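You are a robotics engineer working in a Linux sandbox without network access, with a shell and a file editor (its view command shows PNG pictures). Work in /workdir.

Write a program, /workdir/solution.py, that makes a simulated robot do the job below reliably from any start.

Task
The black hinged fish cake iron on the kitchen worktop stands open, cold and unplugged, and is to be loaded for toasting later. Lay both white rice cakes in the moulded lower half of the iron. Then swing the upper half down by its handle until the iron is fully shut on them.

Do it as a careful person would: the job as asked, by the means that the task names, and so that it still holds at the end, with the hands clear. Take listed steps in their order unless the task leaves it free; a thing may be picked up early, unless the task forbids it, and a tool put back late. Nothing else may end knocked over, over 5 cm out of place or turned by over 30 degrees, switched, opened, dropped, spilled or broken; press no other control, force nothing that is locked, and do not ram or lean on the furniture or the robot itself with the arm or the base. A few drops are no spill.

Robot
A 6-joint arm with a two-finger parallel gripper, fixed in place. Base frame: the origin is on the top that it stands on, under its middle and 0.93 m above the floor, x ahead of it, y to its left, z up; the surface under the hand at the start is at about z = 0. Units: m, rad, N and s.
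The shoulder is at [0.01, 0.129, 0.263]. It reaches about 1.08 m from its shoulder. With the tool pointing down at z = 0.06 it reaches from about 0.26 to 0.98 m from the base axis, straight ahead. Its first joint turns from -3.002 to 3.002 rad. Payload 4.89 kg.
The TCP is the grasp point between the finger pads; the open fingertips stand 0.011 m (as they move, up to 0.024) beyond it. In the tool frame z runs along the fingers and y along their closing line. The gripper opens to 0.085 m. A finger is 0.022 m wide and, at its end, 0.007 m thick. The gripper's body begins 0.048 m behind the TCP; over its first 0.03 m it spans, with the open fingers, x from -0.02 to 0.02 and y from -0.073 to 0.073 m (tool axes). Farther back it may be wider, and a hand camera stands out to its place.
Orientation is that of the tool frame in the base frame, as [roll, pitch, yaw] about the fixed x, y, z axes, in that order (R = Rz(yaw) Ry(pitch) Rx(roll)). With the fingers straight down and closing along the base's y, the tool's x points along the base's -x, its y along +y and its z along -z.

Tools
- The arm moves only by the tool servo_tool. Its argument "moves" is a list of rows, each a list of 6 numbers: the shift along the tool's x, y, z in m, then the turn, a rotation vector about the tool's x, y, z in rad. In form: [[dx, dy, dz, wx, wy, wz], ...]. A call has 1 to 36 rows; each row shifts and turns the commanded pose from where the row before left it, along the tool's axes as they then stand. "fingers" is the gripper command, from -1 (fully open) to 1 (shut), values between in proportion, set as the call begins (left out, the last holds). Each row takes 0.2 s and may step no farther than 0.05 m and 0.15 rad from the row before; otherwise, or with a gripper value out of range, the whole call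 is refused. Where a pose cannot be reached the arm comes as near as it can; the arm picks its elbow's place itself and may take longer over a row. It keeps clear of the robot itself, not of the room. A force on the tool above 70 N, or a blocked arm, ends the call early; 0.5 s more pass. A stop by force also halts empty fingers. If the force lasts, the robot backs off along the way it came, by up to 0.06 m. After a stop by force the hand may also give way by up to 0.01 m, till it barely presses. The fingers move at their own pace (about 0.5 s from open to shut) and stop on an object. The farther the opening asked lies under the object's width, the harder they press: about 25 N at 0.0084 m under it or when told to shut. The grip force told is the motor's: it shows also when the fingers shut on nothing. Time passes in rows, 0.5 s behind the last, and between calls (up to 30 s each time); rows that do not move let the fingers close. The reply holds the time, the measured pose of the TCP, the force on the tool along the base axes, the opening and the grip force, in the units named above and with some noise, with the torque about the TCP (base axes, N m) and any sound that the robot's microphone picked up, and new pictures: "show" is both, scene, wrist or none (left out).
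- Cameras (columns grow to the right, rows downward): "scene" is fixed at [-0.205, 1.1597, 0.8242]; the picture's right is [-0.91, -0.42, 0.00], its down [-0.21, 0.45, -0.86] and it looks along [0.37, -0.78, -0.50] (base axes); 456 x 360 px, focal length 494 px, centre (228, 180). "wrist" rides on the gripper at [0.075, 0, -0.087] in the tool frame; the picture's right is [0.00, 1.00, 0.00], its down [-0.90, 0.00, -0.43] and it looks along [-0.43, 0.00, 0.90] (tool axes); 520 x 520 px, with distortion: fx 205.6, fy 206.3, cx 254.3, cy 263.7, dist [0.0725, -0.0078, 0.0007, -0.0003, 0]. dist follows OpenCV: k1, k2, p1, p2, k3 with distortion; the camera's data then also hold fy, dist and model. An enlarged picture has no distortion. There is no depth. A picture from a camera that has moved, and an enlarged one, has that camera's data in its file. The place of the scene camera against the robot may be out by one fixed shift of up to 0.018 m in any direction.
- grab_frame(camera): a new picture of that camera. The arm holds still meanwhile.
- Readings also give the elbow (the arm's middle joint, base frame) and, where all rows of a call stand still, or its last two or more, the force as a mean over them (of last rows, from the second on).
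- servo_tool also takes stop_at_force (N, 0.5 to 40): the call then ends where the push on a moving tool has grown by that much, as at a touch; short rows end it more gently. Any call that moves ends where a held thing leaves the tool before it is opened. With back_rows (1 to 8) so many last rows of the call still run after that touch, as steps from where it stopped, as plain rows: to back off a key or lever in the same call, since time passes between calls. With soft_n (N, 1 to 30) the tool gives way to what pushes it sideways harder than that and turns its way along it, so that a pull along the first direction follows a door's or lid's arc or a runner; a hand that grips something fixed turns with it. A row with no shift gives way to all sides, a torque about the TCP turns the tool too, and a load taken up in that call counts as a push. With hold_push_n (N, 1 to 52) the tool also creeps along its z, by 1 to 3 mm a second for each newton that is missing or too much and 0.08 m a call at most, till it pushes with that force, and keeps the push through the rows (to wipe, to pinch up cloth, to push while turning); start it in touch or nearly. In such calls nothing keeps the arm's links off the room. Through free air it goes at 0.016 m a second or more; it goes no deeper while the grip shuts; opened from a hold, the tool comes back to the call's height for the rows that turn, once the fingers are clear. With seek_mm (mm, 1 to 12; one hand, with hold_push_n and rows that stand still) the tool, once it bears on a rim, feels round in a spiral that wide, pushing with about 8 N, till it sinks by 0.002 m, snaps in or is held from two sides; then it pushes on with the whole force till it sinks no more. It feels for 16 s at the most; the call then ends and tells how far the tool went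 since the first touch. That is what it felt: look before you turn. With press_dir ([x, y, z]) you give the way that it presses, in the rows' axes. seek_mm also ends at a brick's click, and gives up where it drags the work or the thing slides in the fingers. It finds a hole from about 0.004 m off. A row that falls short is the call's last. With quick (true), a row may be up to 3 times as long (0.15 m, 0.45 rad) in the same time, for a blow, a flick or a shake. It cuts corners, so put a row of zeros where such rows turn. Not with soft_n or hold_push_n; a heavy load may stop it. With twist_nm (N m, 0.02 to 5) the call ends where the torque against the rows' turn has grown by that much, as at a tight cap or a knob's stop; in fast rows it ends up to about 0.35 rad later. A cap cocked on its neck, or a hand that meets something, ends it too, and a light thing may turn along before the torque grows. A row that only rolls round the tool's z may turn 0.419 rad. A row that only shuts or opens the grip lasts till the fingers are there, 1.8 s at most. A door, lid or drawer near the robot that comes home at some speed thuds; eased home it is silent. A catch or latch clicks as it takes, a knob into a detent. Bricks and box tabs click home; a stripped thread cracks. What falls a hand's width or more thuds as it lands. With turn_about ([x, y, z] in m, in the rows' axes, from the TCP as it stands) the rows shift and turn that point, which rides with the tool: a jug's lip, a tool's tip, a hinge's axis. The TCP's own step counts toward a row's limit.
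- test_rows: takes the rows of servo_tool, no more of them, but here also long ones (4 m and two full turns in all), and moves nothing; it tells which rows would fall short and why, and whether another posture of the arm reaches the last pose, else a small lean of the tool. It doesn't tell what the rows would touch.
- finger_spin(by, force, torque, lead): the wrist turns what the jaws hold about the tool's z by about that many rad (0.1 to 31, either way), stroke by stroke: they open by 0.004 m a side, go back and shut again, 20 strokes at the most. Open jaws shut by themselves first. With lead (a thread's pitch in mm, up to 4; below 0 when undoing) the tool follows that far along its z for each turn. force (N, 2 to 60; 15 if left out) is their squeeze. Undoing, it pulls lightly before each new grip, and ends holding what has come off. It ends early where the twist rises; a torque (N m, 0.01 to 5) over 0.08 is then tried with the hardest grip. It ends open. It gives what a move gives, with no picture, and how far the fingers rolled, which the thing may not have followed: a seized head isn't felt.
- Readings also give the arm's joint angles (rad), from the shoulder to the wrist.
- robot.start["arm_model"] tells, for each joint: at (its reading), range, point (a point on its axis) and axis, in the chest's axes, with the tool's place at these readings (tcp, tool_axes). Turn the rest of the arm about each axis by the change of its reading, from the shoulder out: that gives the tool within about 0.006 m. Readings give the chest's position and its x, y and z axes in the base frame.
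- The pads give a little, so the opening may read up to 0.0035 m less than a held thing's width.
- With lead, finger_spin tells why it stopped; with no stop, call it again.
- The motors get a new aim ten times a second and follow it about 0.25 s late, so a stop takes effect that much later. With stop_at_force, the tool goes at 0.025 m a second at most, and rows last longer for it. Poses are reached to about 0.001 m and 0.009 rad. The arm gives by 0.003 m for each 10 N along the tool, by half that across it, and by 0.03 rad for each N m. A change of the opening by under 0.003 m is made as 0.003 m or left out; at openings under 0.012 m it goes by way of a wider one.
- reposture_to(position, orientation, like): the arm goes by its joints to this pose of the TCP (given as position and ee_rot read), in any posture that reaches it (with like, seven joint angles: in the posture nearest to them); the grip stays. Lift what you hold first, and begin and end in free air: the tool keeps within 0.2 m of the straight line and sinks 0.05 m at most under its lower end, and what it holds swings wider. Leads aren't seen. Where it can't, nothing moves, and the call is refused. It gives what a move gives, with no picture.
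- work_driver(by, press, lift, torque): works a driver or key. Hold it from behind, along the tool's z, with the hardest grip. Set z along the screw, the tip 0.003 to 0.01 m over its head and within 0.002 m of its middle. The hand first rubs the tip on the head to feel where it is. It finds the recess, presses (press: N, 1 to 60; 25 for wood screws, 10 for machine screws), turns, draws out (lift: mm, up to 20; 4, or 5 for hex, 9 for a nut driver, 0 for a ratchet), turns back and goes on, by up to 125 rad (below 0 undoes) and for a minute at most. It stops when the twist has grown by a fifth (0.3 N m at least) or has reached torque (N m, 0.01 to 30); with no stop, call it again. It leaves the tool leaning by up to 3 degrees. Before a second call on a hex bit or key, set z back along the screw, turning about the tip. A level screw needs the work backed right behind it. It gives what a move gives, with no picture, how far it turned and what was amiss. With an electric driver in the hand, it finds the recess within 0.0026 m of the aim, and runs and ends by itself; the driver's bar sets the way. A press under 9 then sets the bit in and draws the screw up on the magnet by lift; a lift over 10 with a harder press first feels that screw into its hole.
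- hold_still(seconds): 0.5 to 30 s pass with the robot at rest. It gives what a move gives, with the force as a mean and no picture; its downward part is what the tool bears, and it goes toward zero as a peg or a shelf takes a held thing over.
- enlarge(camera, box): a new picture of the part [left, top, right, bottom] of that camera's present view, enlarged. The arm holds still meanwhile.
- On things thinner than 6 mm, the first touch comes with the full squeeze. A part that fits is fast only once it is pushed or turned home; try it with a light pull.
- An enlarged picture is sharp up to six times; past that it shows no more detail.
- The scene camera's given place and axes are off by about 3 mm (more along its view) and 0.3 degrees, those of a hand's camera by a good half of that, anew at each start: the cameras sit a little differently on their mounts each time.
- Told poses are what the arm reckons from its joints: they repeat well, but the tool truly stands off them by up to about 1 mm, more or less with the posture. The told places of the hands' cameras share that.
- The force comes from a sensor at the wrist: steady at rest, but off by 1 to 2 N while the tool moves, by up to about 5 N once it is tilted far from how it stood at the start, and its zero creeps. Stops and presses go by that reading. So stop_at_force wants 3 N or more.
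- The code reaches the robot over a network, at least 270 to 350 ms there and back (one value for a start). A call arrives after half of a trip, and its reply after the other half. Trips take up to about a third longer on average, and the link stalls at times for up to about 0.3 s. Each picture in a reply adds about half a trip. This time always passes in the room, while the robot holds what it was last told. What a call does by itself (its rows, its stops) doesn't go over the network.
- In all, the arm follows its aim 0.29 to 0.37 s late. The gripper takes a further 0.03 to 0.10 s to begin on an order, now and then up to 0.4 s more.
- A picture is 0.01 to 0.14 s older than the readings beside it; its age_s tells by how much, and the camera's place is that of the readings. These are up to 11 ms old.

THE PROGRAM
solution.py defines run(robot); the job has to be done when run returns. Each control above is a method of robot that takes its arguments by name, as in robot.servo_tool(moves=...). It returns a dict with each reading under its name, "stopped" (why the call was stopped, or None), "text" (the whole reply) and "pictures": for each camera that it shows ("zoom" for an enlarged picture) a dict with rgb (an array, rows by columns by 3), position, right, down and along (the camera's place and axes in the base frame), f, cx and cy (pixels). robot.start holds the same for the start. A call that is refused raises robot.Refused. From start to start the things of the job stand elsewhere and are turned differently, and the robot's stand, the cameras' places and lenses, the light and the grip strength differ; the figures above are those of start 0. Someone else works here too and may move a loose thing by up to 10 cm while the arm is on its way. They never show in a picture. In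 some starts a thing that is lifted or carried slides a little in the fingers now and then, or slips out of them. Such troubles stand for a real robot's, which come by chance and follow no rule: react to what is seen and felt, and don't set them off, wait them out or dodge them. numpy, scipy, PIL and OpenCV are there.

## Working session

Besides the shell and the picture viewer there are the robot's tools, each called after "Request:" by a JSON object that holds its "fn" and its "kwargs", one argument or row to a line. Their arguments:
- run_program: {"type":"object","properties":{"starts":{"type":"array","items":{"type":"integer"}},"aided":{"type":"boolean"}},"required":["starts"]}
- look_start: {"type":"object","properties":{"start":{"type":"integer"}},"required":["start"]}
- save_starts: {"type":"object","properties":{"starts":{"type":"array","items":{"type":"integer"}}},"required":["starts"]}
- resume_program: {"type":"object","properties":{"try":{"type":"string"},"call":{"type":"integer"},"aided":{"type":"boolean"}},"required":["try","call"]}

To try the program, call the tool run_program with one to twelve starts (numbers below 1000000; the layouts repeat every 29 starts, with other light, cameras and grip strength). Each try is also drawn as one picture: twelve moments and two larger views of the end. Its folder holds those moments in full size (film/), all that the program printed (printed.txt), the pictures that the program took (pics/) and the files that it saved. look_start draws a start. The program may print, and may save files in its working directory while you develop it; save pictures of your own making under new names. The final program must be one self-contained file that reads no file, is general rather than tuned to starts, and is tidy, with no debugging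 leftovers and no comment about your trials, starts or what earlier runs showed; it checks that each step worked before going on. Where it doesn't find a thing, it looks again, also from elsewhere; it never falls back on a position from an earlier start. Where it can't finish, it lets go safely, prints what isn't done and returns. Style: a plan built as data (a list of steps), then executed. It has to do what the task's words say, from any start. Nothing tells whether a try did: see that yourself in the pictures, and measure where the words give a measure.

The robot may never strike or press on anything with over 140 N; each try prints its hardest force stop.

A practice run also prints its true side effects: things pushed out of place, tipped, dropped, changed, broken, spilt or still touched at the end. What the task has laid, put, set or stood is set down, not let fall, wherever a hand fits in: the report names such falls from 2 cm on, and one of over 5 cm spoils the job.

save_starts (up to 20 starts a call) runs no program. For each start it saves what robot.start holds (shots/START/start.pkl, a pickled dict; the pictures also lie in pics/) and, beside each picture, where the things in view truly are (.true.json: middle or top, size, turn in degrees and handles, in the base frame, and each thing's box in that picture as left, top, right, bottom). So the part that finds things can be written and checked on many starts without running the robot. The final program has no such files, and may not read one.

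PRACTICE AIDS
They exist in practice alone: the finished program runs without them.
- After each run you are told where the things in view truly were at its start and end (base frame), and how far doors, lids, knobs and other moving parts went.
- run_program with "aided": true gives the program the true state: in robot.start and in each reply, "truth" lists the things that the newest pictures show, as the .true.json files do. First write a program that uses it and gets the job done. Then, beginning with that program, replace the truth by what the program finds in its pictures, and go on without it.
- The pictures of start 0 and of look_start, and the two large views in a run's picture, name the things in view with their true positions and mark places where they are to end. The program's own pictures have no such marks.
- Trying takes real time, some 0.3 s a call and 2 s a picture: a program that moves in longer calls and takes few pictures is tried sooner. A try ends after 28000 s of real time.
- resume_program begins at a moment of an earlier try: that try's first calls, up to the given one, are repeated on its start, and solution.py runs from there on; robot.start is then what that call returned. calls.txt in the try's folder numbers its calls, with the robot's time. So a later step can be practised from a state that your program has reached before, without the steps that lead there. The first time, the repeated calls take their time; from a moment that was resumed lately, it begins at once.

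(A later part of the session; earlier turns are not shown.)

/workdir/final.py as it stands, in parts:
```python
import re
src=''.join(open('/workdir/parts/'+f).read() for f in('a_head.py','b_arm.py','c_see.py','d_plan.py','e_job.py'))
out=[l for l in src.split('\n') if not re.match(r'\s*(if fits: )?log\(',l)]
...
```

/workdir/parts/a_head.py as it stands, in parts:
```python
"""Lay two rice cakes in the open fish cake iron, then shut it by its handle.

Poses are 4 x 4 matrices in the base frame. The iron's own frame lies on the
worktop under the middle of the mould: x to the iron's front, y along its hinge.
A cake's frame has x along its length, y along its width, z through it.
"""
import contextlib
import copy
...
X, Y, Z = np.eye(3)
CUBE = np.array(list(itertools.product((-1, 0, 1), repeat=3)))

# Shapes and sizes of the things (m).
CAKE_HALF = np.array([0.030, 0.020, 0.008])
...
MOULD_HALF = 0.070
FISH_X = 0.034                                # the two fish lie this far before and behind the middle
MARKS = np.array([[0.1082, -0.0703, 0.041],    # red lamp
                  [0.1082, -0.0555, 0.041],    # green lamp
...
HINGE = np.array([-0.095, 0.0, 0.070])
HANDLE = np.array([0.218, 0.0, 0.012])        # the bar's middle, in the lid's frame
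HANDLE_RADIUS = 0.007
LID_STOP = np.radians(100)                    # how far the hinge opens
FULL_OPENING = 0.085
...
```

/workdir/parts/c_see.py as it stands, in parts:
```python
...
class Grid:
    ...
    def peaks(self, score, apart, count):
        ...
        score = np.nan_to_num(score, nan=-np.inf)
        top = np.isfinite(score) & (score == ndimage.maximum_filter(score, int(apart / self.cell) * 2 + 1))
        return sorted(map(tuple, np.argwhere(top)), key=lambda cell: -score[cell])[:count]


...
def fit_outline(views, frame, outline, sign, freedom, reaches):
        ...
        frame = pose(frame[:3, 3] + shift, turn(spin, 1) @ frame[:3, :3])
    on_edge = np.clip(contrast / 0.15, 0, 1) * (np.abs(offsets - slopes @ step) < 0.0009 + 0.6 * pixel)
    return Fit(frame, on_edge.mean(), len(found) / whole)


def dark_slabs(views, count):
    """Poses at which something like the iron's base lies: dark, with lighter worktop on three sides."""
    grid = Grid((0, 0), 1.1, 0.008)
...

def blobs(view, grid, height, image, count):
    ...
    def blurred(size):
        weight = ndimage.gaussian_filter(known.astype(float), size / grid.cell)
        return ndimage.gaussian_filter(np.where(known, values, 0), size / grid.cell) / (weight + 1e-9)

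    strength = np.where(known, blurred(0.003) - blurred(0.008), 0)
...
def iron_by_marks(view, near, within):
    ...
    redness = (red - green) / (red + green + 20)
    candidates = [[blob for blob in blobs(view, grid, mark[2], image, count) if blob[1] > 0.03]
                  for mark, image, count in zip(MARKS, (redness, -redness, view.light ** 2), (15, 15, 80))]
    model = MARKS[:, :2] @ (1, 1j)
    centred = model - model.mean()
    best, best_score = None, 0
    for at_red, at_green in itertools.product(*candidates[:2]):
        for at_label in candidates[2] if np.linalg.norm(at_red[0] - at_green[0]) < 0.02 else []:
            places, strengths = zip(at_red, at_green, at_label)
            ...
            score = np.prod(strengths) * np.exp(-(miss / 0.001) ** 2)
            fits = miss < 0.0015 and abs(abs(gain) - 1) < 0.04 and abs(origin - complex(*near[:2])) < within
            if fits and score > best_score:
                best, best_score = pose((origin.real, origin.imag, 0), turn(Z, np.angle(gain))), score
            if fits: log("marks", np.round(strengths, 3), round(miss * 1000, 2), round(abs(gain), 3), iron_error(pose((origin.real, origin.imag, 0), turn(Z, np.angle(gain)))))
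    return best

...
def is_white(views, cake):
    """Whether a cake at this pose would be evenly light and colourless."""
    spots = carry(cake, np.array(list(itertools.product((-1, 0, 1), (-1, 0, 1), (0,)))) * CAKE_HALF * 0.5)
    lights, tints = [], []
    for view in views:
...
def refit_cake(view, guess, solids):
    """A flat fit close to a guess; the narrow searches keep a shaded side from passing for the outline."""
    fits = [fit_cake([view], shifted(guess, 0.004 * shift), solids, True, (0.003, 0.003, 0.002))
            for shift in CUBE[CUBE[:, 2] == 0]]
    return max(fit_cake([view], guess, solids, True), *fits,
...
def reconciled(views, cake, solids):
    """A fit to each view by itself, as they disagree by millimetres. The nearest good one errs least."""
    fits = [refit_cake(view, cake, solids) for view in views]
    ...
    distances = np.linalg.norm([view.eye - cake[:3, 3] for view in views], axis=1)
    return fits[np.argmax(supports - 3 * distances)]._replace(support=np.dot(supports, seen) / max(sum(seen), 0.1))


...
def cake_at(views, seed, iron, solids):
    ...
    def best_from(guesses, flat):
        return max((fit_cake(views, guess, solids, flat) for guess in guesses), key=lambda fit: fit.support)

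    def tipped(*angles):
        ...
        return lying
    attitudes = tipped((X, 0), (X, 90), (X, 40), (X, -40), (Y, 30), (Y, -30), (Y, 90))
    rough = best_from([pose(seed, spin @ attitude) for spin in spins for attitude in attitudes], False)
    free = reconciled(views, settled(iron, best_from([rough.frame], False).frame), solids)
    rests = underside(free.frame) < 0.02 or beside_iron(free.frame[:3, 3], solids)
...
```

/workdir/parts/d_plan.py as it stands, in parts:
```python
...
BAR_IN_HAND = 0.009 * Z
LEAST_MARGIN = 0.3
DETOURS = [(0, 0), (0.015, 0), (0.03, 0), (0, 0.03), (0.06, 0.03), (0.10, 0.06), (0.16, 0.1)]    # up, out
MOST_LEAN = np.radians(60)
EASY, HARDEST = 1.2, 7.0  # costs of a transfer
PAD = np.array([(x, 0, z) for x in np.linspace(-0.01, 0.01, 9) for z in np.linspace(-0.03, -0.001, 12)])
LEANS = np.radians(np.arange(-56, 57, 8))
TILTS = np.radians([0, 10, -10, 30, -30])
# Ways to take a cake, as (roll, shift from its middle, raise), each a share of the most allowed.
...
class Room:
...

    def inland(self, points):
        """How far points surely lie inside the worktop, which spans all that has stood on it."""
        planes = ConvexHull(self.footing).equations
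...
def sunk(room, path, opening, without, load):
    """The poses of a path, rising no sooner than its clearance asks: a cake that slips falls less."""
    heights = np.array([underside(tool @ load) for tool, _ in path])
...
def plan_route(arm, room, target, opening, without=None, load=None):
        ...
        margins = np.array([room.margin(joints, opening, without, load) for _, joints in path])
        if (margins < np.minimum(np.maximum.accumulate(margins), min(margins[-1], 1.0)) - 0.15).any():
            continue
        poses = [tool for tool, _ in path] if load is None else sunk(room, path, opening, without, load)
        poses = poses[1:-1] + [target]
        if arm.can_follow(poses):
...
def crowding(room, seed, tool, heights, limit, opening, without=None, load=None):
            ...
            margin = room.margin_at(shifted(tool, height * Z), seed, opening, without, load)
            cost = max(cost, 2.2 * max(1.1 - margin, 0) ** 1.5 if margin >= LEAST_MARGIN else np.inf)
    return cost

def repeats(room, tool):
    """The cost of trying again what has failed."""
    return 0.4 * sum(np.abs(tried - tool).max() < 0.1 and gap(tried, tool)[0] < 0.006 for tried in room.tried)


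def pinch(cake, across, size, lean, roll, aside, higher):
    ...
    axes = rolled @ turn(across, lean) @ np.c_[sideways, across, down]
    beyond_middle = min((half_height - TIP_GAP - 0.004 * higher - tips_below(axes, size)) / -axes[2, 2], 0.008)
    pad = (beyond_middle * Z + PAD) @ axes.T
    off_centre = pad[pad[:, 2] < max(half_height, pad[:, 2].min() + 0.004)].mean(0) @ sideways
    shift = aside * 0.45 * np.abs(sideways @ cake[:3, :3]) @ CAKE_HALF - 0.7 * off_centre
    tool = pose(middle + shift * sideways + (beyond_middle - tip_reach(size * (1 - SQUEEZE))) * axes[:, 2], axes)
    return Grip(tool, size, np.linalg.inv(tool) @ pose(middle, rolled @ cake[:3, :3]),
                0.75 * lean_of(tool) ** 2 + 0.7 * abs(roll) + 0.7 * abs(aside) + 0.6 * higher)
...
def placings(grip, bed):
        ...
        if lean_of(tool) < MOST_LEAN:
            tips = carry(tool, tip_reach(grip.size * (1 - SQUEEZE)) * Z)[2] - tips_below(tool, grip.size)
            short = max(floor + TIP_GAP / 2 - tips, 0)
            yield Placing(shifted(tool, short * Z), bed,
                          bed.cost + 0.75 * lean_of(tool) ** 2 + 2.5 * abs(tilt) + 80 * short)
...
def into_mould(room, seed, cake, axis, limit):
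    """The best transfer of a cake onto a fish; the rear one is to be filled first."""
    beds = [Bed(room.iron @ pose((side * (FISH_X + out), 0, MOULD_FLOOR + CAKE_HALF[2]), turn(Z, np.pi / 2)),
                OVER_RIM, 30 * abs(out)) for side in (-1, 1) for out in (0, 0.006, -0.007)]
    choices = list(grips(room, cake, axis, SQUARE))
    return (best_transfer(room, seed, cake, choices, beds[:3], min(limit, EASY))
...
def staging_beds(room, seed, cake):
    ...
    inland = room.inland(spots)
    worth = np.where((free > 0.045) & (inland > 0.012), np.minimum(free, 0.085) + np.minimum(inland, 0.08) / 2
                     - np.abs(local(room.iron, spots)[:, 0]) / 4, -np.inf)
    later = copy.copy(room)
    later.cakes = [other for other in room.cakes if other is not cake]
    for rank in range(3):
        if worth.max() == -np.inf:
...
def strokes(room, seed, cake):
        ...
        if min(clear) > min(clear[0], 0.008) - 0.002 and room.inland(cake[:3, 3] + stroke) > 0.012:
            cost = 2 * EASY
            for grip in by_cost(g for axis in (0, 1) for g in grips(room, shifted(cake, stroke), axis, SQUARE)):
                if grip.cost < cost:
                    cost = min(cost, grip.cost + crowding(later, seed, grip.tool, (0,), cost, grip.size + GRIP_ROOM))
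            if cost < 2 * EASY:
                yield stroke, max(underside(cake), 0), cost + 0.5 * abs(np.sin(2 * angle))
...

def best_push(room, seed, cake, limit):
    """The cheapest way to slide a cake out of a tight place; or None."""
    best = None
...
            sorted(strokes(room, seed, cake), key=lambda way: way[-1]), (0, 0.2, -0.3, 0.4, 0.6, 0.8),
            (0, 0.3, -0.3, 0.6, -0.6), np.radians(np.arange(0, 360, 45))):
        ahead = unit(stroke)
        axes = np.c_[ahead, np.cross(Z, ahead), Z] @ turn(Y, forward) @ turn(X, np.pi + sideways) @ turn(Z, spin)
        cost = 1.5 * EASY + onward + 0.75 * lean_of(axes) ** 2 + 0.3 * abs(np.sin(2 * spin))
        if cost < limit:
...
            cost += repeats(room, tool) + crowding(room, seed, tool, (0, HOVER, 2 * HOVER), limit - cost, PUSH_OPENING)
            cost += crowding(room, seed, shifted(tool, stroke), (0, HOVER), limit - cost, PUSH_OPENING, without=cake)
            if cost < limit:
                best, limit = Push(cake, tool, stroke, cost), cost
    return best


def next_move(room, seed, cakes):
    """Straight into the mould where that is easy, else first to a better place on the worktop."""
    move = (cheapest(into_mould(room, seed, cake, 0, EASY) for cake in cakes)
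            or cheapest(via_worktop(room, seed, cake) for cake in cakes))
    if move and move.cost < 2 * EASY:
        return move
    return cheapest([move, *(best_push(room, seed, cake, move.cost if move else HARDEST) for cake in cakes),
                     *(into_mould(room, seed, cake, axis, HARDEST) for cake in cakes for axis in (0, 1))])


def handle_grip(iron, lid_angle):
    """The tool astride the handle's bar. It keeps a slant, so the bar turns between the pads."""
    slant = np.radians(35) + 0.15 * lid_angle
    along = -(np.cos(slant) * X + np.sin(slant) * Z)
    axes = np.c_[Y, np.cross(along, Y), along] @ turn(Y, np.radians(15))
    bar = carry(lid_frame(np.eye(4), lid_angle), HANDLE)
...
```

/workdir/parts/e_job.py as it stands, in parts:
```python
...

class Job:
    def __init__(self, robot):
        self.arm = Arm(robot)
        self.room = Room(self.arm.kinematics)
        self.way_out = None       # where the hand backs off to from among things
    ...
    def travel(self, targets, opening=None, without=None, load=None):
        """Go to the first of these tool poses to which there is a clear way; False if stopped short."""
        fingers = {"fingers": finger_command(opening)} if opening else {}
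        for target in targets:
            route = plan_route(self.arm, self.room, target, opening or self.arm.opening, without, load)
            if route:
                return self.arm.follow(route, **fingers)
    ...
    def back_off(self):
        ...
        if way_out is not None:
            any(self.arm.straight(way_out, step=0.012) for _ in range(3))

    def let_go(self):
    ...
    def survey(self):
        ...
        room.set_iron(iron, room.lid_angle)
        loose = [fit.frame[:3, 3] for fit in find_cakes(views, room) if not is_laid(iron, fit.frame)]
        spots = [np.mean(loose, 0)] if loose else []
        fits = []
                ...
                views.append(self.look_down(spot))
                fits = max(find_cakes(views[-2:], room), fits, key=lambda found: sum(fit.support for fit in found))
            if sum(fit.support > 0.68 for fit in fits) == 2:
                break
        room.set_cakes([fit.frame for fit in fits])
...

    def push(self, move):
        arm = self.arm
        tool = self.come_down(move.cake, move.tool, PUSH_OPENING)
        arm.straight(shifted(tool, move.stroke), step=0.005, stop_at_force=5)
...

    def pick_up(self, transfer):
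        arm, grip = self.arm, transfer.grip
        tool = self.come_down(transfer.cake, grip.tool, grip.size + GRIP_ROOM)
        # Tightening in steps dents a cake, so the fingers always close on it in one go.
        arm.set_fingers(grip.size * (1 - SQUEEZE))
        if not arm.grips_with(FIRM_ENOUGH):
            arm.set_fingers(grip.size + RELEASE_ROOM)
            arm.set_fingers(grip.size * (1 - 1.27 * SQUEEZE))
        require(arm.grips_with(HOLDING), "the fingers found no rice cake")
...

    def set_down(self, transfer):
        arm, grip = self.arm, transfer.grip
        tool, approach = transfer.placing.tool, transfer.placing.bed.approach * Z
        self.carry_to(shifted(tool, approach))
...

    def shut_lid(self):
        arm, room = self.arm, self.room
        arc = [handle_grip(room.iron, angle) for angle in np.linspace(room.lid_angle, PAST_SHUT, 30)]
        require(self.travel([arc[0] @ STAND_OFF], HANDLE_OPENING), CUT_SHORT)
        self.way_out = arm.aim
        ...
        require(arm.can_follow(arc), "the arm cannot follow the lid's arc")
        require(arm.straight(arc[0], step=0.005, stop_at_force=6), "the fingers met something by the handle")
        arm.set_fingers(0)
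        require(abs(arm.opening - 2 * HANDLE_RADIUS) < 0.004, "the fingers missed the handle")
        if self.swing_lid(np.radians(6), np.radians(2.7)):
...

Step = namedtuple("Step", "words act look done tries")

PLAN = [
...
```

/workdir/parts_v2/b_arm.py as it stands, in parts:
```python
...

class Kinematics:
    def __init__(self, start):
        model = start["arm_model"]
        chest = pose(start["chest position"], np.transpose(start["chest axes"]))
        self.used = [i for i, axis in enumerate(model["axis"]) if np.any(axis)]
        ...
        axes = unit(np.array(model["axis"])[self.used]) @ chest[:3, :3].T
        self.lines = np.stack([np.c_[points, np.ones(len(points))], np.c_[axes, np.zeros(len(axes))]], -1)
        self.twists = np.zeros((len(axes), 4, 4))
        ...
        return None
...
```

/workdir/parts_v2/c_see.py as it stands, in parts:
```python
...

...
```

```bash
cd /workdir && rm -rf parts_v3 && cp -r parts parts_v3 && cat > tidy1.py <<'EOF'
def sub(f,a,b,n=1):
    s=open('parts/'+f).read(); assert s.count(a)==n,(f,a,s.count(a)); open('parts/'+f,'w').write(s.replace(a,b))
A,B,C,D,E='a_head.py','b_arm.py','c_see.py','d_plan.py','e_job.py'
sub(A,'''"""Lay two rice cakes in the open fish cake iron, then shut it by its handle.

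''','''"""Lay two rice cakes in the open fish cake iron, then shut it by its handle.

PLAN, at the end, lists the steps. Each is carried out, checked by a fresh look
and repeated if need be. The parts before it are the things' shapes, the robot,
the finding of things in pictures and the choice of grips and routes.

''')
sub(A,"FISH_X = 0.034                                # the two fish lie this far before and behind the middle\n",
      "FISH_X = 0.034                                 # the fish lie this far before and behind the middle\n")
sub(A,"HANDLE = np.array([0.218, 0.0, 0.012])        # the","HANDLE = np.array([0.218, 0.0, 0.012])         # the")
sub(A,"LID_STOP = np.radians(100)                    # how","LID_STOP = np.radians(100)                     # how")
sub(B,'''class Kinematics:
''','''class Kinematics:
    """The arm's chain of joints, from the model that the robot gives of itself."""

''')
sub(B,"""        self.lines = np.stack([np.c_[points, np.ones(len(points))], np.c_[axes, np.zeros(len(axes))]], -1)
""","""        self.lines = np.stack([np.insert(points, 3, 1, axis=1), np.insert(axes, 3, 0, axis=1)], -1)
""")
sub(B,"""        spins = np.eye(4) + np.sin(angles) * self.twists + (1 - np.cos(angles)) * self.twists @ self.twists
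""","""        spins = (np.eye(4) + np.sin(angles) * self.twists
                 + (1 - np.cos(angles)) * self.twists @ self.twists)
""")
sub(B,"""            step = np.linalg.solve(jacobian.T @ jacobian + 1e-6 * np.eye(len(joints)), jacobian.T @ error)
""","""            damped = jacobian.T @ jacobian + 1e-6 * np.eye(len(joints))
            step = np.linalg.solve(damped, jacobian.T @ error)
""")
sub(C,"""        top = np.isfinite(score) & (score == ndimage.maximum_filter(score, int(apart / self.cell) * 2 + 1))
""","""        window = int(apart / self.cell) * 2 + 1
        top = np.isfinite(score) & (score == ndimage.maximum_filter(score, window))
""")
sub(C,"""    on_edge = np.clip(contrast / 0.15, 0, 1) * (np.abs(offsets - slopes @ step) < 0.0009 + 0.6 * pixel)
    return Fit(frame, on_edge.mean(), len(found) / whole)
""","""    close = np.abs(offsets - slopes @ step) < 0.0009 + 0.6 * pixel
    return Fit(frame, np.mean(np.clip(contrast / 0.15, 0, 1) * close), len(found) / whole)
""")
sub(C,'"""Poses at which something like the iron\'s base lies: dark, with lighter worktop on three sides."""','"""Poses of things like the iron\'s base: dark, with lighter worktop on three sides."""')
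sub(C,"""        weight = ndimage.gaussian_filter(known.astype(float), size / grid.cell)
        return ndimage.gaussian_filter(np.where(known, values, 0), size / grid.cell) / (weight + 1e-9)
""","""        total = ndimage.gaussian_filter(np.where(known, values, 0), size / grid.cell)
        return total / (ndimage.gaussian_filter(known.astype(float), size / grid.cell) + 1e-9)
""")
sub(C,"""    candidates = [[blob for blob in blobs(view, grid, mark[2], image, count) if blob[1] > 0.03]
                  for mark, image, count in zip(MARKS, (redness, -redness, view.light ** 2), (15, 15, 80))]
""","""    images, counts = (redness, -redness, view.light ** 2), (15, 15, 80)
    reds, greens, labels = (
        [blob for blob in blobs(view, grid, mark[2], image, count) if blob[1] > 0.03]
        for mark, image, count in zip(MARKS, images, counts))
""")
sub(C,"itertools.product(*candidates[:2])","itertools.product(reds, greens)")
sub(C,"for at_label in candidates[2] if np","for at_label in labels if np")
sub(C,"""    model = MARKS[:, :2] @ (1, 1j)
""","""    model = MARKS[:, :2] @ (1, 1j)    # as complex numbers, which a product turns and scales
""")
sub(C,"""            fits = miss < 0.0015 and abs(abs(gain) - 1) < 0.04 and abs(origin - complex(*near[:2])) < within
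            if fits and score > best_score:
                best, best_score = pose((origin.real, origin.imag, 0), turn(Z, np.angle(gain))), score
""","""            fits = miss < 0.0015 and abs(abs(gain) - 1) < 0.04
            if fits and abs(origin - complex(*near[:2])) < within and score > best_score:
                best = pose((origin.real, origin.imag, 0), turn(Z, np.angle(gain)))
                best_score = score
""")
sub(C,"    spots = carry(cake, np.array(list(itertools.product((-1, 0, 1), (-1, 0, 1), (0,)))) * CAKE_HALF * 0.5)\n",
      "    spots = carry(cake, LEVEL * CAKE_HALF / 2)\n")
sub(C,"for shift in CUBE[CUBE[:, 2] == 0]]","for shift in LEVEL]")
sub(A,"CUBE = np.array(list(itertools.product((-1, 0, 1), repeat=3)))\n","CUBE = np.array(list(itertools.product((-1, 0, 1), repeat=3)))\nLEVEL = CUBE[CUBE[:, 2] == 0]\n")
sub(C,'"""A flat fit close to a guess; the narrow searches keep a shaded side from passing for the outline."""','"""A flat fit close to a guess. Narrow searches keep a shaded side from passing for its edge."""')
sub(C,'"""A fit to each view by itself, as they disagree by millimetres. The nearest good one errs least."""','"""A fit to the nearest good view alone, where the camera\'s own errors count least."""')
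sub(C,"""    return fits[np.argmax(supports - 3 * distances)]._replace(support=np.dot(supports, seen) / max(sum(seen), 0.1))
""","""    best = fits[np.argmax(supports - 3 * distances)]
    return best._replace(support=np.dot(supports, seen) / max(sum(seen), 0.1))
""")
sub(C,"""        return max((fit_cake(views, guess, solids, flat) for guess in guesses), key=lambda fit: fit.support)
""","""        fits = [fit_cake(views, guess, solids, flat) for guess in guesses]
        return max(fits, key=lambda fit: fit.support)
""")
sub(C,"""    rough = best_from([pose(seed, spin @ attitude) for spin in spins for attitude in attitudes], False)
""","""    rough = best_from([pose(seed, spin @ tilt) for spin in spins for tilt in tilts], False)
""")
sub(C,"    attitudes = tipped(","    tilts = tipped(")
sub(D,"DETOURS = [(0, 0), (0.015, 0), (0.03, 0), (0, 0.03), (0.06, 0.03), (0.10, 0.06), (0.16, 0.1)]    # up, out\n",
      "# Detours of a route, as (up, toward the iron's front).\nDETOURS = [(0, 0), (0.015, 0), (0.03, 0), (0, 0.03), (0.06, 0.03), (0.10, 0.06), (0.16, 0.1)]\n")
sub(D,"PAD = np.array([(x, 0, z) for x in np.linspace(-0.01, 0.01, 9) for z in np.linspace(-0.03, -0.001, 12)])\n",
      "# Points on a pad, from its tip.\nPAD = np.array([(x, 0, z) for x in np.linspace(-0.01, 0.01, 9)\n                for z in np.linspace(-0.03, -0.001, 12)])\n")
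sub(D,"LEAST_MARGIN = 0.3\n","LEAST_MARGIN = 0.3        # share of the wished clearance that the arm must keep\n")
sub(D,"""MOST_LEAN = np.radians(60)
EASY, HARDEST = 1.2, 7.0  # costs of a transfer
""","")
sub(D,"# Detours of a route,","EASY, HARDEST = 1.2, 7.0  # costs of a move\n\n# Detours of a route,")
sub(D,"LEANS = np.radians(np.arange(-56, 57, 8))\n","# Leans of the tool in a grip, and tilts of a cake as it is set down.\nMOST_LEAN = np.radians(60)\nLEANS = np.radians(np.arange(-56, 57, 8))\n")
sub(D,'"""The poses of a path, rising no sooner than its clearance asks: a cake that slips falls less."""','"""The poses of a path with a held cake, which is kept as low as its clearance allows."""')
sub(D,"""        if (margins < np.minimum(np.maximum.accumulate(margins), min(margins[-1], 1.0)) - 0.15).any():
            continue
        poses = [tool for tool, _ in path] if load is None else sunk(room, path, opening, without, load)
""","""        due = np.minimum(np.maximum.accumulate(margins), min(margins[-1], 1.0))
        if (margins < due - 0.15).any():
            continue
        poses = [tool for tool, _ in path]
        if load is not None:
            poses = sunk(room, path, opening, without, load)
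""")
sub(D,"""            cost = max(cost, 2.2 * max(1.1 - margin, 0) ** 1.5 if margin >= LEAST_MARGIN else np.inf)
""","""            if margin < LEAST_MARGIN:
                return np.inf
            cost = max(cost, 2.2 * max(1.1 - margin, 0) ** 1.5)
""")
sub(D,"""    return 0.4 * sum(np.abs(tried - tool).max() < 0.1 and gap(tried, tool)[0] < 0.006 for tried in room.tried)
""","""    return 0.4 * sum(np.abs(tried - tool).max() < 0.1 and gap(tried, tool)[0] < 0.006
                     for tried in room.tried)
""")
sub(D,"""    beyond_middle = min((half_height - TIP_GAP - 0.004 * higher - tips_below(axes, size)) / -axes[2, 2], 0.008)
""","""    depth = half_height - TIP_GAP - 0.004 * higher - tips_below(axes, size)
    beyond_middle = min(depth / -axes[2, 2], 0.008)
""")
sub(D,"""    tool = pose(middle + shift * sideways + (beyond_middle - tip_reach(size * (1 - SQUEEZE))) * axes[:, 2], axes)
""","""    ahead = beyond_middle - tip_reach(size * (1 - SQUEEZE))
    tool = pose(middle + shift * sideways + ahead * axes[:, 2], axes)
""")
sub(D,"""            tips = carry(tool, tip_reach(grip.size * (1 - SQUEEZE)) * Z)[2] - tips_below(tool, grip.size)
            short = max(floor + TIP_GAP / 2 - tips, 0)
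""","""            tips = carry(tool, tip_reach(grip.size * (1 - SQUEEZE)) * Z)
            short = max(floor + TIP_GAP / 2 - tips[2] + tips_below(tool, grip.size), 0)
""")
sub(D,"""    beds = [Bed(room.iron @ pose((side * (FISH_X + out), 0, MOULD_FLOOR + CAKE_HALF[2]), turn(Z, np.pi / 2)),
                OVER_RIM, 30 * abs(out)) for side in (-1, 1) for out in (0, 0.006, -0.007)]
""","""    centred = pose((MOULD_FLOOR + CAKE_HALF[2]) * Z, turn(Z, np.pi / 2))
    beds = [Bed(room.iron @ shifted(centred, side * (FISH_X + out) * X), OVER_RIM, 30 * abs(out))
            for side in (-1, 1) for out in (0, 0.006, -0.007)]
""")
sub(D,"""    worth = np.where((free > 0.045) & (inland > 0.012), np.minimum(free, 0.085) + np.minimum(inland, 0.08) / 2
                     - np.abs(local(room.iron, spots)[:, 0]) / 4, -np.inf)
    later = copy.copy(room)
    later.cakes = [other for other in room.cakes if other is not cake]
""","""    abreast = np.abs(local(room.iron, spots)[:, 0])
    worth = np.minimum(free, 0.085) + np.minimum(inland, 0.08) / 2 - abreast / 4
    worth[(free <= 0.045) | (inland <= 0.012)] = -np.inf
    later = room.without(cake)
""")
sub(D,"""    later = copy.copy(room)
    later.cakes = [other for other in room.cakes if other is not cake]
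""","""    later = room.without(cake)
""")
sub(D,'''    def inland(self, points):
''','''    def without(self, cake):
        """The room as it will be once this cake has left its place."""
        room = copy.copy(self)
        room.cakes = [other for other in self.cakes if other is not cake]
        return room

    def inland(self, points):
''')
sub(D,"""            cost = 2 * EASY
            for grip in by_cost(g for axis in (0, 1) for g in grips(room, shifted(cake, stroke), axis, SQUARE)):
                if grip.cost < cost:
                    cost = min(cost, grip.cost + crowding(later, seed, grip.tool, (0,), cost, grip.size + GRIP_ROOM))
""","""            cost, slid = 2 * EASY, shifted(cake, stroke)
            for grip in by_cost([*grips(room, slid, 0, SQUARE), *grips(room, slid, 1, SQUARE)]):
                if grip.cost < cost:
                    tight = crowding(later, seed, grip.tool, (0,), cost, grip.size + GRIP_ROOM)
                    cost = min(cost, grip.cost + tight)
""")
s=open('parts/'+D).read();a=s.index('def best_push(');b=s.index('def handle_grip(')
s=s[:a]+'''def best_push(room, seed, cake, limit):
    """The cheapest way to slide a cake out of a tight place; or None."""
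    best, ways = None, sorted(strokes(room, seed, cake), key=lambda way: way[-1])
    for (stroke, floor, onward), forward, sideways, spin in itertools.product(
            ways, (0, 0.2, -0.3, 0.4, 0.6, 0.8), (0, 0.3, -0.3, 0.6, -0.6),
            np.radians(np.arange(0, 360, 45))):
        ahead = unit(stroke)
        heading = np.c_[ahead, np.cross(Z, ahead), Z]
        axes = heading @ turn(Y, forward) @ turn(X, np.pi + sideways) @ turn(Z, spin)
        cost = 1.5 * EASY + onward + 0.75 * lean_of(axes) ** 2 + 0.3 * abs(np.sin(2 * spin))
        if cost < limit:
            tool, stroke = pushing_tool(cake, ahead, floor, axes), stroke + PUSH_GAP * ahead
            cost += repeats(room, tool)
            cost += crowding(room, seed, tool, (0, HOVER, 2 * HOVER), limit - cost, PUSH_OPENING)
            cost += crowding(room, seed, shifted(tool, stroke), (0, HOVER), limit - cost,
                             PUSH_OPENING, without=cake)
            if cost < limit:
                best, limit = Push(cake, tool, stroke, cost), cost
    return best


def next_move(room, seed, cakes):
    """Straight into the mould where that is easy, else first to a better place on the worktop."""
    move = (cheapest(into_mould(room, seed, cake, 0, EASY) for cake in cakes)
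            or cheapest(via_worktop(room, seed, cake) for cake in cakes))
    if move and move.cost < 2 * EASY:
        return move
    pushes = [best_push(room, seed, cake, move.cost if move else HARDEST) for cake in cakes]
    awkward = [into_mould(room, seed, cake, axis, HARDEST) for cake in cakes for axis in (0, 1)]
    return cheapest([move, *pushes, *awkward])


'''+s[b:]
open('parts/'+D,'w').write(s)
sub(E,'"""Go to the first of these tool poses to which there is a clear way; False if stopped short."""','"""Go to the first of these tool poses that has a clear way; False if stopped short."""')
sub(E,"""        for target in targets:
            route = plan_route(self.arm, self.room, target, opening or self.arm.opening, without, load)
""","""        opening = opening or self.arm.opening
        for target in targets:
            route = plan_route(self.arm, self.room, target, opening, without, load)
""")
sub(E,"""        loose = [fit.frame[:3, 3] for fit in find_cakes(views, room) if not is_laid(iron, fit.frame)]
""","""        glimpsed = [fit.frame for fit in find_cakes(views, room)]
        loose = [cake[:3, 3] for cake in glimpsed if not is_laid(iron, cake)]
""")
sub(E,"""                fits = max(find_cakes(views[-2:], room), fits, key=lambda found: sum(fit.support for fit in found))
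""","""                fits = max(find_cakes(views[-2:], room), fits,
                           key=lambda found: sum(fit.support for fit in found))
""")
sub(E,"""        arc = [handle_grip(room.iron, angle) for angle in np.linspace(room.lid_angle, PAST_SHUT, 30)]
""","""        angles = np.linspace(room.lid_angle, PAST_SHUT, 30)
        arc = [handle_grip(room.iron, angle) for angle in angles]
""")
sub(E,"""        require(arm.straight(arc[0], step=0.005, stop_at_force=6), "the fingers met something by the handle")
""","""        require(arm.straight(arc[0], step=0.005, stop_at_force=6),
                "the fingers met something by the handle")
""")
sub(E,"""            any(self.arm.straight(way_out, step=0.012) for _ in range(3))
""","""            for _ in range(3):
                if self.arm.straight(way_out, step=0.012):
                    return
""")
sub(E,'''class Job:
''','''class Job:
    """The arm, what it knows of the room, and the pieces of work that the plan is made of."""

''')
sub(E,"""        # Tightening in steps dents a cake, so the fingers always close on it in one go.
        arm.set_fingers(grip.size * (1 - SQUEEZE))
        if not arm.grips_with(FIRM_ENOUGH):
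""","""        arm.set_fingers(grip.size * (1 - SQUEEZE))
        if not arm.grips_with(FIRM_ENOUGH):
            # Open and close anew: the fingers cannot tighten by so small a step.
""")
sub(E,'''    def shut_lid(self):
''','''    def shut_lid(self):
        """Take the handle and ease the lid down until it bears on the lower half."""
''')
sub(E,'''    def set_down(self, transfer):
''','''    def set_down(self, transfer):
        """Carry the held cake over its bed, allow for any slide in the fingers, and lay it."""
''')
sub(E,'''    def pick_up(self, transfer):
''','''    def pick_up(self, transfer):
        """Close on a cake only as far as is needed to carry it, for it dents; then lift it."""
''')
sub(E,'''    def push(self, move):
''','''    def push(self, move):
        """Slide a cake along with the shut fingers."""
''')
sub(E,'''Step = namedtuple("Step", "words act look done tries")
''','''# ---------------------------------------------------------------- the plan

Step = namedtuple("Step", "words act look done tries")
''')
EOF
python tidy1.py && python final.py && awk 'length>100{print FNR": "length": "$0}' solution.py; cat > unused.py <<'EOF'
import ast,re,collections
src=open('solution.py').read();tree=ast.parse(src)
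loads=collections.Counter(n.id for n in ast.walk(tree) if isinstance(n,ast.Name) and isinstance(n.ctx,ast.Load))
attrs=collections.Counter(n.attr for n in ast.walk(tree) if isinstance(n,ast.Attribute) and isinstance(n.ctx,ast.Load))
for n in ast.walk(tree):
    if isinstance(n,(ast.FunctionDef,ast.ClassDef)) and not loads[n.name] and not attrs[n.name] and not n.name.startswith('__'): print('def',n.name)
    if isinstance(n,ast.Attribute) and isinstance(n.ctx,ast.Store) and not attrs[n.attr]: print('attr',n.attr)
    if isinstance(n,(ast.Import,ast.ImportFrom)):
        for a in n.names:
            if not loads[a.asname or a.name]: print('import',a.name)
    if isinstance(n,ast.FunctionDef):
        L={m.id for m in ast.walk(n) if isinstance(m,ast.Name) and isinstance(m.ctx,ast.Load)}
        S={m.id for m in ast.walk(n) if isinstance(m,ast.Name) and isinstance(m.ctx,ast.Store)}|{a.arg for a in n.args.args}
        if S-L-{'_','self','cls'}: print('local',n.name,S-L-{'_','self','cls'})
for n in tree.body:
    if isinstance(n,ast.Assign):
        for m in ast.walk(n.targets[0]):
            if isinstance(m,ast.Name) and not loads[m.id]: print('const',m.id)
import builtins
known={m.id for m in ast.walk(tree) if isinstance(m,ast.Name) and isinstance(m.ctx,ast.Store)}|{m.name for m in ast.walk(tree) if isinstance(m,(ast.FunctionDef,ast.ClassDef,ast.ExceptHandler))}|{m.arg for m in ast.walk(tree) if isinstance(m,ast.arg)}|{(a.asname or a.name) for m in ast.walk(tree) if isinstance(m,(ast.Import,ast.ImportFrom)) for a in m.names}|set(dir(builtins))
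print('undefined',set(loads)-known)
EOF
python unused.py; python t26.py; python t19.py
```

```text
local dark_slabs {'score'}
def run
undefined set()
front-left False (0.043,-0.042,0.056,-75) L22 m1.0/1.2 >(0.034,-0.000,0.046,-90) c0.2 | (0.043,-0.042,0.056,-75) PUSH lean21 m0.9 >(0.037,-0.016,0.056,-75) c2.1 1.1
front-left False (0.043,-0.042,0.056,-90) L22 m1.5/0.8 >(-0.034,-0.000,0.046,-90) tilt10 c0.9 | (0.043,-0.042,0.056,-90) PUSH lean24 m0.9 >(0.043,-0.015,0.056,-90) c2.1 0.6
rear-left False (-0.020,-0.046,0.056,-90) L38 m0.8/1.5 >(-0.034,-0.000,0.046,-90) c1.0 | (-0.020,-0.046,0.056,-90) PUSH lean24 m1.1 >(-0.020,-0.019,0.056,-90) c2.1 0.5
rear-left False (-0.045,-0.046,0.056,-90) L44 m1.5/1.5 >(-0.034,-0.000,0.046,-90) c0.8 | (-0.045,-0.046,0.056,-90) PUSH lean36 m0.9 >(-0.045,-0.019,0.056,-90) c2.2 0.3
rear-left False (-0.045,-0.046,0.056,-90) L44 m1.6/1.5 >(-0.034,-0.000,0.046,-90) c0.8 | (-0.045,-0.046,0.056,-90) PUSH lean36 m0.9 >(-0.045,-0.019,0.056,-90) c2.2 0.3
front False (0.055,-0.020,0.056,-90) L0 off10 m0.6/1.8 >(-0.002,-0.178,0.008,68) c2.0 | (0.055,-0.020,0.056,-90) PUSH lean21 m0.9 >(0.028,-0.020,0.056,-90) c2.1 8.2
front False (0.055,-0.035,0.056,-90) PUSH lean21 m0.9 >(0.028,-0.035,0.056,-90) c2.1 | (0.055,-0.035,0.056,-90) PUSH lean21 m0.9 >(0.028,-0.035,0.056,-90) c2.1 5.1
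left W False (0.030,-0.055,0.056,0) W36 m1.1/1.2 >(0.030,-0.179,0.008,22) c1.0 | (0.030,-0.055,0.056,0) PUSH lean21 m0.9 >(0.030,-0.028,0.056,0) c2.1 4.1
left W False (-0.030,-0.055,0.056,0) W40 m1.1/1.2 >(0.004,-0.179,0.008,22) c1.0 | (-0.030,-0.055,0.056,0) PUSH lean24 m1.0 >(-0.030,-0.028,0.056,0) c2.1 3.8
rear False (-0.055,-0.010,0.056,90) L40 m1.0/2.0 >(0.036,-0.180,0.008,68) tilt10 c2.3 | None 6.1
right False (0.040,0.045,0.056,-90) L22 m1.1/1.2 >(0.034,-0.000,0.046,-90) c0.1 | (0.040,0.045,0.056,-90) PUSH lean21 m0.9 >(0.040,0.018,0.056,-90) c2.1 0.7
189
runs/022_start53 15 1.5s ['[0.1 2.2 0. ] yaw0 tilt0/0 s1.00', '[ 0.9  1.9 -2.6] yaw1 tilt0/0 s1.00'] [([0.269, 0.383, 0.066], -126.0, 0), ([0.272, 0.267, 0.046], -135.0, 0)]
runs/022_start55 14 7.8s ['[-2.2  2.9  0. ] yaw-1 tilt0/0 s1.00'] [([0.271, 0.266, 0.046], 45.0, 0), ([0.117, 0.32, -0.91], -137.0, 90)]
[1.7896 3.3255 5.0796]
```

```bash
cd /workdir && cat t23.py; echo ------; cat t8.py; echo -----; cat t15.py
```

```text
from t8 import *
class FA:
    def __init__(s,K,tool): s.kinematics=K;s.aim=tool;s.joints=K.inverse(tool,seed)
    def can_follow(s,p): return True
def play2(K,cakes):
    room=Room(K);room.set_iron(IRON,np.radians(100));room.clutter=C();room.set_cakes(cakes);out=[]
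    for k in range(6):
        loose=[c for c in room.cakes if not is_laid(IRON,c)]
        if not loose: break
        t=next_move(room,seed,loose)
        if t is None: out.append('NONE');break
        if isinstance(t,Push):
            room.set_cakes([c for c in room.cakes if c is not t.cake]+[shifted(t.cake,unit(t.stroke)*(np.linalg.norm(t.stroke)-PUSH_GAP))]);continue
        a=FA(K,shifted(t.grip.tool,LIFT*Z))
        r=plan_route(a,room,shifted(t.placing.tool,t.placing.bed.approach*Z),t.grip.size*(1-SQUEEZE),without=t.cake,load=t.grip.load)
        if r is None: out.append('NOROUTE '+desc(room,t))
        else:
            cs=[p@t.grip.load for p in [a.aim]+r];P=local(IRON,np.array(cs)[:,:3,3]);u=np.array([underside(c) for c in cs])
            d=unit((P[-1]-P[0])[:2]);dev=np.abs((P-P[0])[:,:2]@np.array([d[1],-d[0]])).max()
            tilt=max(np.degrees(np.arccos(min(1,abs(c[2,2])))) for c in cs)
            out.append(f"{'LW'[int(t.grip.size<.05)]} c{t.cost:.1f} u{u.min()*1000:.0f}/{u.max()*1000:.0f} n{len(r)} hi{(P[:,2]>0.058).sum()} t{tilt:.0f}")
        room.set_cakes([c for c in room.cakes if c is not t.cake]+[t.placing.bed.cake])
    return ' | '.join(out)
for i in map(int,sys.argv[1:]) if sys.argv[1:] else range(29):
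    print(i,play2(Arm(R0(i)).kinematics,true_cakes(i)),flush=True)
------
from dev import *
class C:
    def distance(s,p):
        r=np.hypot(p[:,0]-0.504,p[:,1]-0.306)-0.064
        k=np.hypot(np.maximum(r,0),np.maximum(p[:,2]-0.185,0))+np.minimum(np.maximum(r,p[:,2]-0.185),0)
        l=local(IRON,p);cord=np.hypot(np.hypot(np.maximum(l[:,0]-0.025,0),l[:,1]+0.298).clip(0.022)-0.022,np.maximum(p[:,2]-0.007,0))
        return np.minimum(k,cord)
seed=np.array([0.82,0.12,1.96,2.08,1.57,1.6])
def xyy(c):
    l=np.linalg.inv(IRON)@c;return f"({l[0,3]:.3f},{l[1,3]:.3f},{(np.degrees(np.arctan2(l[1,0],l[0,0]))+90)%180-90:.0f})"
def desc(room,t):
    g=t.grip;c=t.cake;P=t.placing.tool
    m=min(room.margin_at(shifted(g.tool,u*Z),seed,g.size+GRIP_ROOM,without=c) for u in(0,.03,.06))
    m2=min(room.margin_at(shifted(P,u*Z),seed,g.size+RELEASE_ROOM,without=c,load=g.load) for u in (0,t.placing.bed.approach))
    d=turn_vector((g.tool@g.load)[:3,:3]@c[:3,:3].T)
    ex=(f" roll{np.degrees(np.hypot(*d[:2])):.0f}" if np.hypot(*d[:2])>0.01 else "")+(f" off{g.load[0,3]*1000:.0f}" if abs(g.load[0,3])>0.008 else "")
    tl=np.degrees(np.arccos(min(1,abs((P@g.load)[2,2]))))
    return f"{xyy(c)} {'LW'[int(g.size<0.05)]}{np.degrees(lean_of(g.tool)):.0f}{ex} m{m:.1f}/{m2:.1f} >{xyy(t.placing.bed.cake) if t.placing.bed.approach<0.03 else 'RF'[int(local(IRON,t.placing.bed.cake[:3,3])[0]>0)]}{f' tilt{tl:.0f}' if tl>1 else ''} c{t.cost:.1f}"
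def play(K,cakes,seen=()):
    room=Room(K);room.set_iron(IRON,np.radians(100));room.clutter=C();room.set_cakes(list(seen));room.set_cakes(cakes)
    out=[];t0=time.time();ok=False
    for k in range(6):
        loose=[c for c in room.cakes if not is_laid(IRON,c)]
        if not loose: ok=True;break
        t=next_move(room,seed,loose)
        if t is None: out.append('NONE '+' '.join(map(xyy,loose)));break
        if isinstance(t,Push):
            m=room.margin_at(t.tool,seed,PUSH_OPENING);n=shifted(t.cake,unit(t.stroke)*(np.linalg.norm(t.stroke)-PUSH_GAP))
            out.append(f"{xyy(t.cake)} PUSH lean{np.degrees(lean_of(t.tool)):.0f} m{m:.1f} >{xyy(n)} c{t.cost:.1f}");room.set_cakes([c for c in room.cakes if c is not t.cake]+[n]);continue
        out.append(desc(room,t));room.set_cakes([c for c in room.cakes if c is not t.cake]+[t.placing.bed.cake])
    return ok,f'{time.time()-t0:.0f}s '+' | '.join(out)
if __name__=='__main__':
  for i in map(int,sys.argv[1:]) if sys.argv[1:] else range(29):
    print(i,play(Arm(R0(i)).kinematics,true_cakes(i))[1],flush=True)
-----
from t8 import *
K=Arm(R0(11)).kinematics
rs=np.random.RandomState(int(sys.argv[1]));n=0
laid=IRON@pose((-0.034,0,0.046),turn(Z,np.pi/2))
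room=Room(K);room.set_iron(IRON,np.radians(100));room.clutter=C()
while n<int(sys.argv[2]):
    att=[np.eye(3),np.eye(3),turn(X,np.pi/2)][rs.randint(3)]
    R=turn(Z,rs.uniform(0,np.pi))@att
    c=IRON@pose((rs.uniform(-0.075,0.11),rs.uniform(-0.24,-0.12),np.abs(R[2])@CAKE_HALF),R)
    if room.distance(carry(c,CUBE*CAKE_HALF)).min()<0.001: continue
    n+=1
    ok,s=play(K,[laid,c],true_cakes(rs.randint(29)))
    print('EDGE' if c[2,3]>0.01 else 'flat',ok,s,flush=True)
```

```bash
cd /workdir && (OMP_NUM_THREADS=1 python t23.py > o1.txt 2>&1 &) ; OMP_NUM_THREADS=1 python t15.py 5 40 > o2.txt 2>&1; sleep 20; cat o1.txt; echo; grep -c True o2.txt; grep -v True o2.txt | cut -c1-250
```

```text
0 L c0.5 u14/82 n12 hi10 t3 | L c1.0 u14/82 n11 hi9 t0
1 W c0.9 u14/14 n8 hi0 t1 | L c0.5 u14/82 n10 hi9 t1 | W c0.8 u14/14 n3 hi0 t0 | L c0.5 u14/82 n11 hi8 t1
2 L c0.5 u14/82 n13 hi9 t2 | W c0.8 u14/14 n10 hi0 t3 | L c0.3 u14/82 n12 hi9 t1
3 L c0.5 u14/82 n13 hi10 t4 | L c0.7 u14/82 n16 hi13 t3
4 L c0.5 u14/82 n11 hi8 t1 | L c0.0 u14/82 n15 hi8 t0
5 L c0.5 u14/82 n15 hi9 t1 | L c0.3 u14/82 n18 hi13 t4
6 L c0.5 u14/82 n14 hi9 t0 | W c1.6 u14/14 n3 hi0 t1 | L c0.3 u14/82 n19 hi13 t5
7 L c0.5 u14/82 n14 hi9 t0 | W c0.2 u14/14 n4 hi0 t0 | L c0.1 u14/82 n11 hi8 t0
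8 L c0.5 u14/82 n17 hi14 t6 | L c0.2 u14/82 n15 hi9 t2
9 L c0.5 u14/82 n17 hi10 t6 | L c0.6 u14/82 n19 hi16 t6
10 L c0.5 u14/82 n11 hi9 t1 | W c0.5 u14/14 n4 hi0 t0 | L c0.3 u14/82 n11 hi9 t0
11 L c0.5 u14/82 n15 hi12 t5 | W c0.6 u14/14 n2 hi0 t0 | L c0.1 u14/82 n11 hi9 t0
12 L c0.5 u14/82 n12 hi10 t3 | W c0.6 u14/14 n9 hi0 t2 | L c0.3 u14/82 n11 hi8 t0
13 L c0.5 u14/82 n11 hi9 t0 | L c0.0 u14/82 n12 hi9 t1
14 L c0.5 u14/82 n11 hi9 t2 | L c0.2 u14/82 n19 hi10 t2
15 L c0.8 u14/82 n12 hi9 t0 | L c0.6 u14/82 n11 hi8 t0
16 L c0.5 u14/82 n19 hi12 t9 | L c0.0 u14/82 n15 hi9 t0
17 L c0.5 u14/82 n20 hi17 t9 | W c0.2 u14/14 n4 hi0 t0 | L c0.2 u14/82 n17 hi12 t4
18 L c0.5 u14/82 n17 hi11 t7 | L c0.3 u14/82 n10 hi8 t0
19 L c0.5 u14/82 n12 hi9 t3 | L c0.1 u14/82 n16 hi12 t1
20 L c0.5 u14/82 n17 hi9 t4 | W c1.4 u12/14 n8 hi0 t7 | L c0.0 u14/82 n11 hi8 t0
21 L c0.5 u14/82 n14 hi9 t1 | W c0.5 u14/14 n6 hi0 t1 | L c0.0 u14/82 n11 hi8 t0
22 L c0.5 u14/82 n16 hi9 t0 | W c0.3 u14/14 n5 hi0 t1 | L c0.0 u14/82 n11 hi8 t0
23 L c0.5 u14/82 n15 hi9 t4 | W c0.2 u14/14 n2 hi0 t0 | L c0.0 u14/82 n11 hi8 t0
24 L c0.5 u14/82 n14 hi9 t2 | W c0.3 u14/14 n3 hi0 t0 | L c0.0 u14/82 n11 hi8 t0
25 L c0.5 u14/82 n14 hi8 t0 | L c0.8 u14/82 n10 hi8 t0
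26 L c0.5 u14/82 n12 hi9 t3 | L c0.0 u14/82 n12 hi9 t1
27 L c0.5 u14/82 n19 hi11 t8 | W c0.2 u14/14 n2 hi0 t0 | L c0.0 u14/82 n11 hi8 t0
28 L c0.5 u14/82 n10 hi8 t0 | L c0.1 u14/82 n17 hi12 t2

37
EDGE False 10s NONE (-0.037,-0.130,-23)
EDGE False 7s NONE (-0.058,-0.141,3)
EDGE False 8s NONE (-0.059,-0.143,-12)
```

```bash
cd /workdir && python final.py && md5sum solution.py && grep -nE "open\(|pickle|truth|import os|log\(" solution.py; tail -48 solution.py
```

```text
e3ac7ab6ed6eb0fe4309d99960883551  solution.py
        if room.lid_angle < STAYS_OPEN:
            view = self.look_down(carry(room.iron, OVER_MOULD))
            hidden = not any(is_white([view], cake) for cake in room.cakes)
            self.shut = hidden and room.lid_angle < SHUT
            room.set_iron(room.iron, 0.0 if hidden else LID_STOP)
        if room.lid_angle > STAYS_OPEN:
            self.survey()


# ---------------------------------------------------------------- the plan

Step = namedtuple("Step", "words act look done tries")

PLAN = [
    Step("find the iron and the rice cakes",
         Job.spot_iron, Job.survey, lambda job: len(job.room.cakes) > 0, 5),
    Step("lay the first rice cake in the mould",
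         Job.move_cake, Job.survey, lambda job: job.laid() >= 1, 12),
    Step("lay the second rice cake in the mould",
         Job.move_cake, Job.survey, lambda job: job.laid() >= 2, 12),
    Step("swing the lid shut by its handle and take the hand clear",
         Job.shut_lid, Job.look_at_lid, lambda job: job.shut, 4),
]


def attempt(job, work):
    """Do a piece of work; if it runs into trouble, say so and free the hand."""
    try:
        work(job)
    except (Trouble, job.arm.robot.Refused) as trouble:
        print(f"  trouble: {trouble}")
        with contextlib.suppress(Trouble, job.arm.robot.Refused):
            job.let_go()


def run(robot):
    """Work on the first step of the plan that is not seen to be done, until none is left."""
    job, tries = Job(robot), Counter()
    while left := [step for step in PLAN if not step.done(job)]:
        step = left[0]
        if tries[step] == step.tries:
            print("NOT done: " + "; ".join(step.words for step in left))
            return
        tries[step] += 1
        attempt(job, step.act)
        attempt(job, step.look)
        if step.done(job):
            print(f"done: {step.words}")
```

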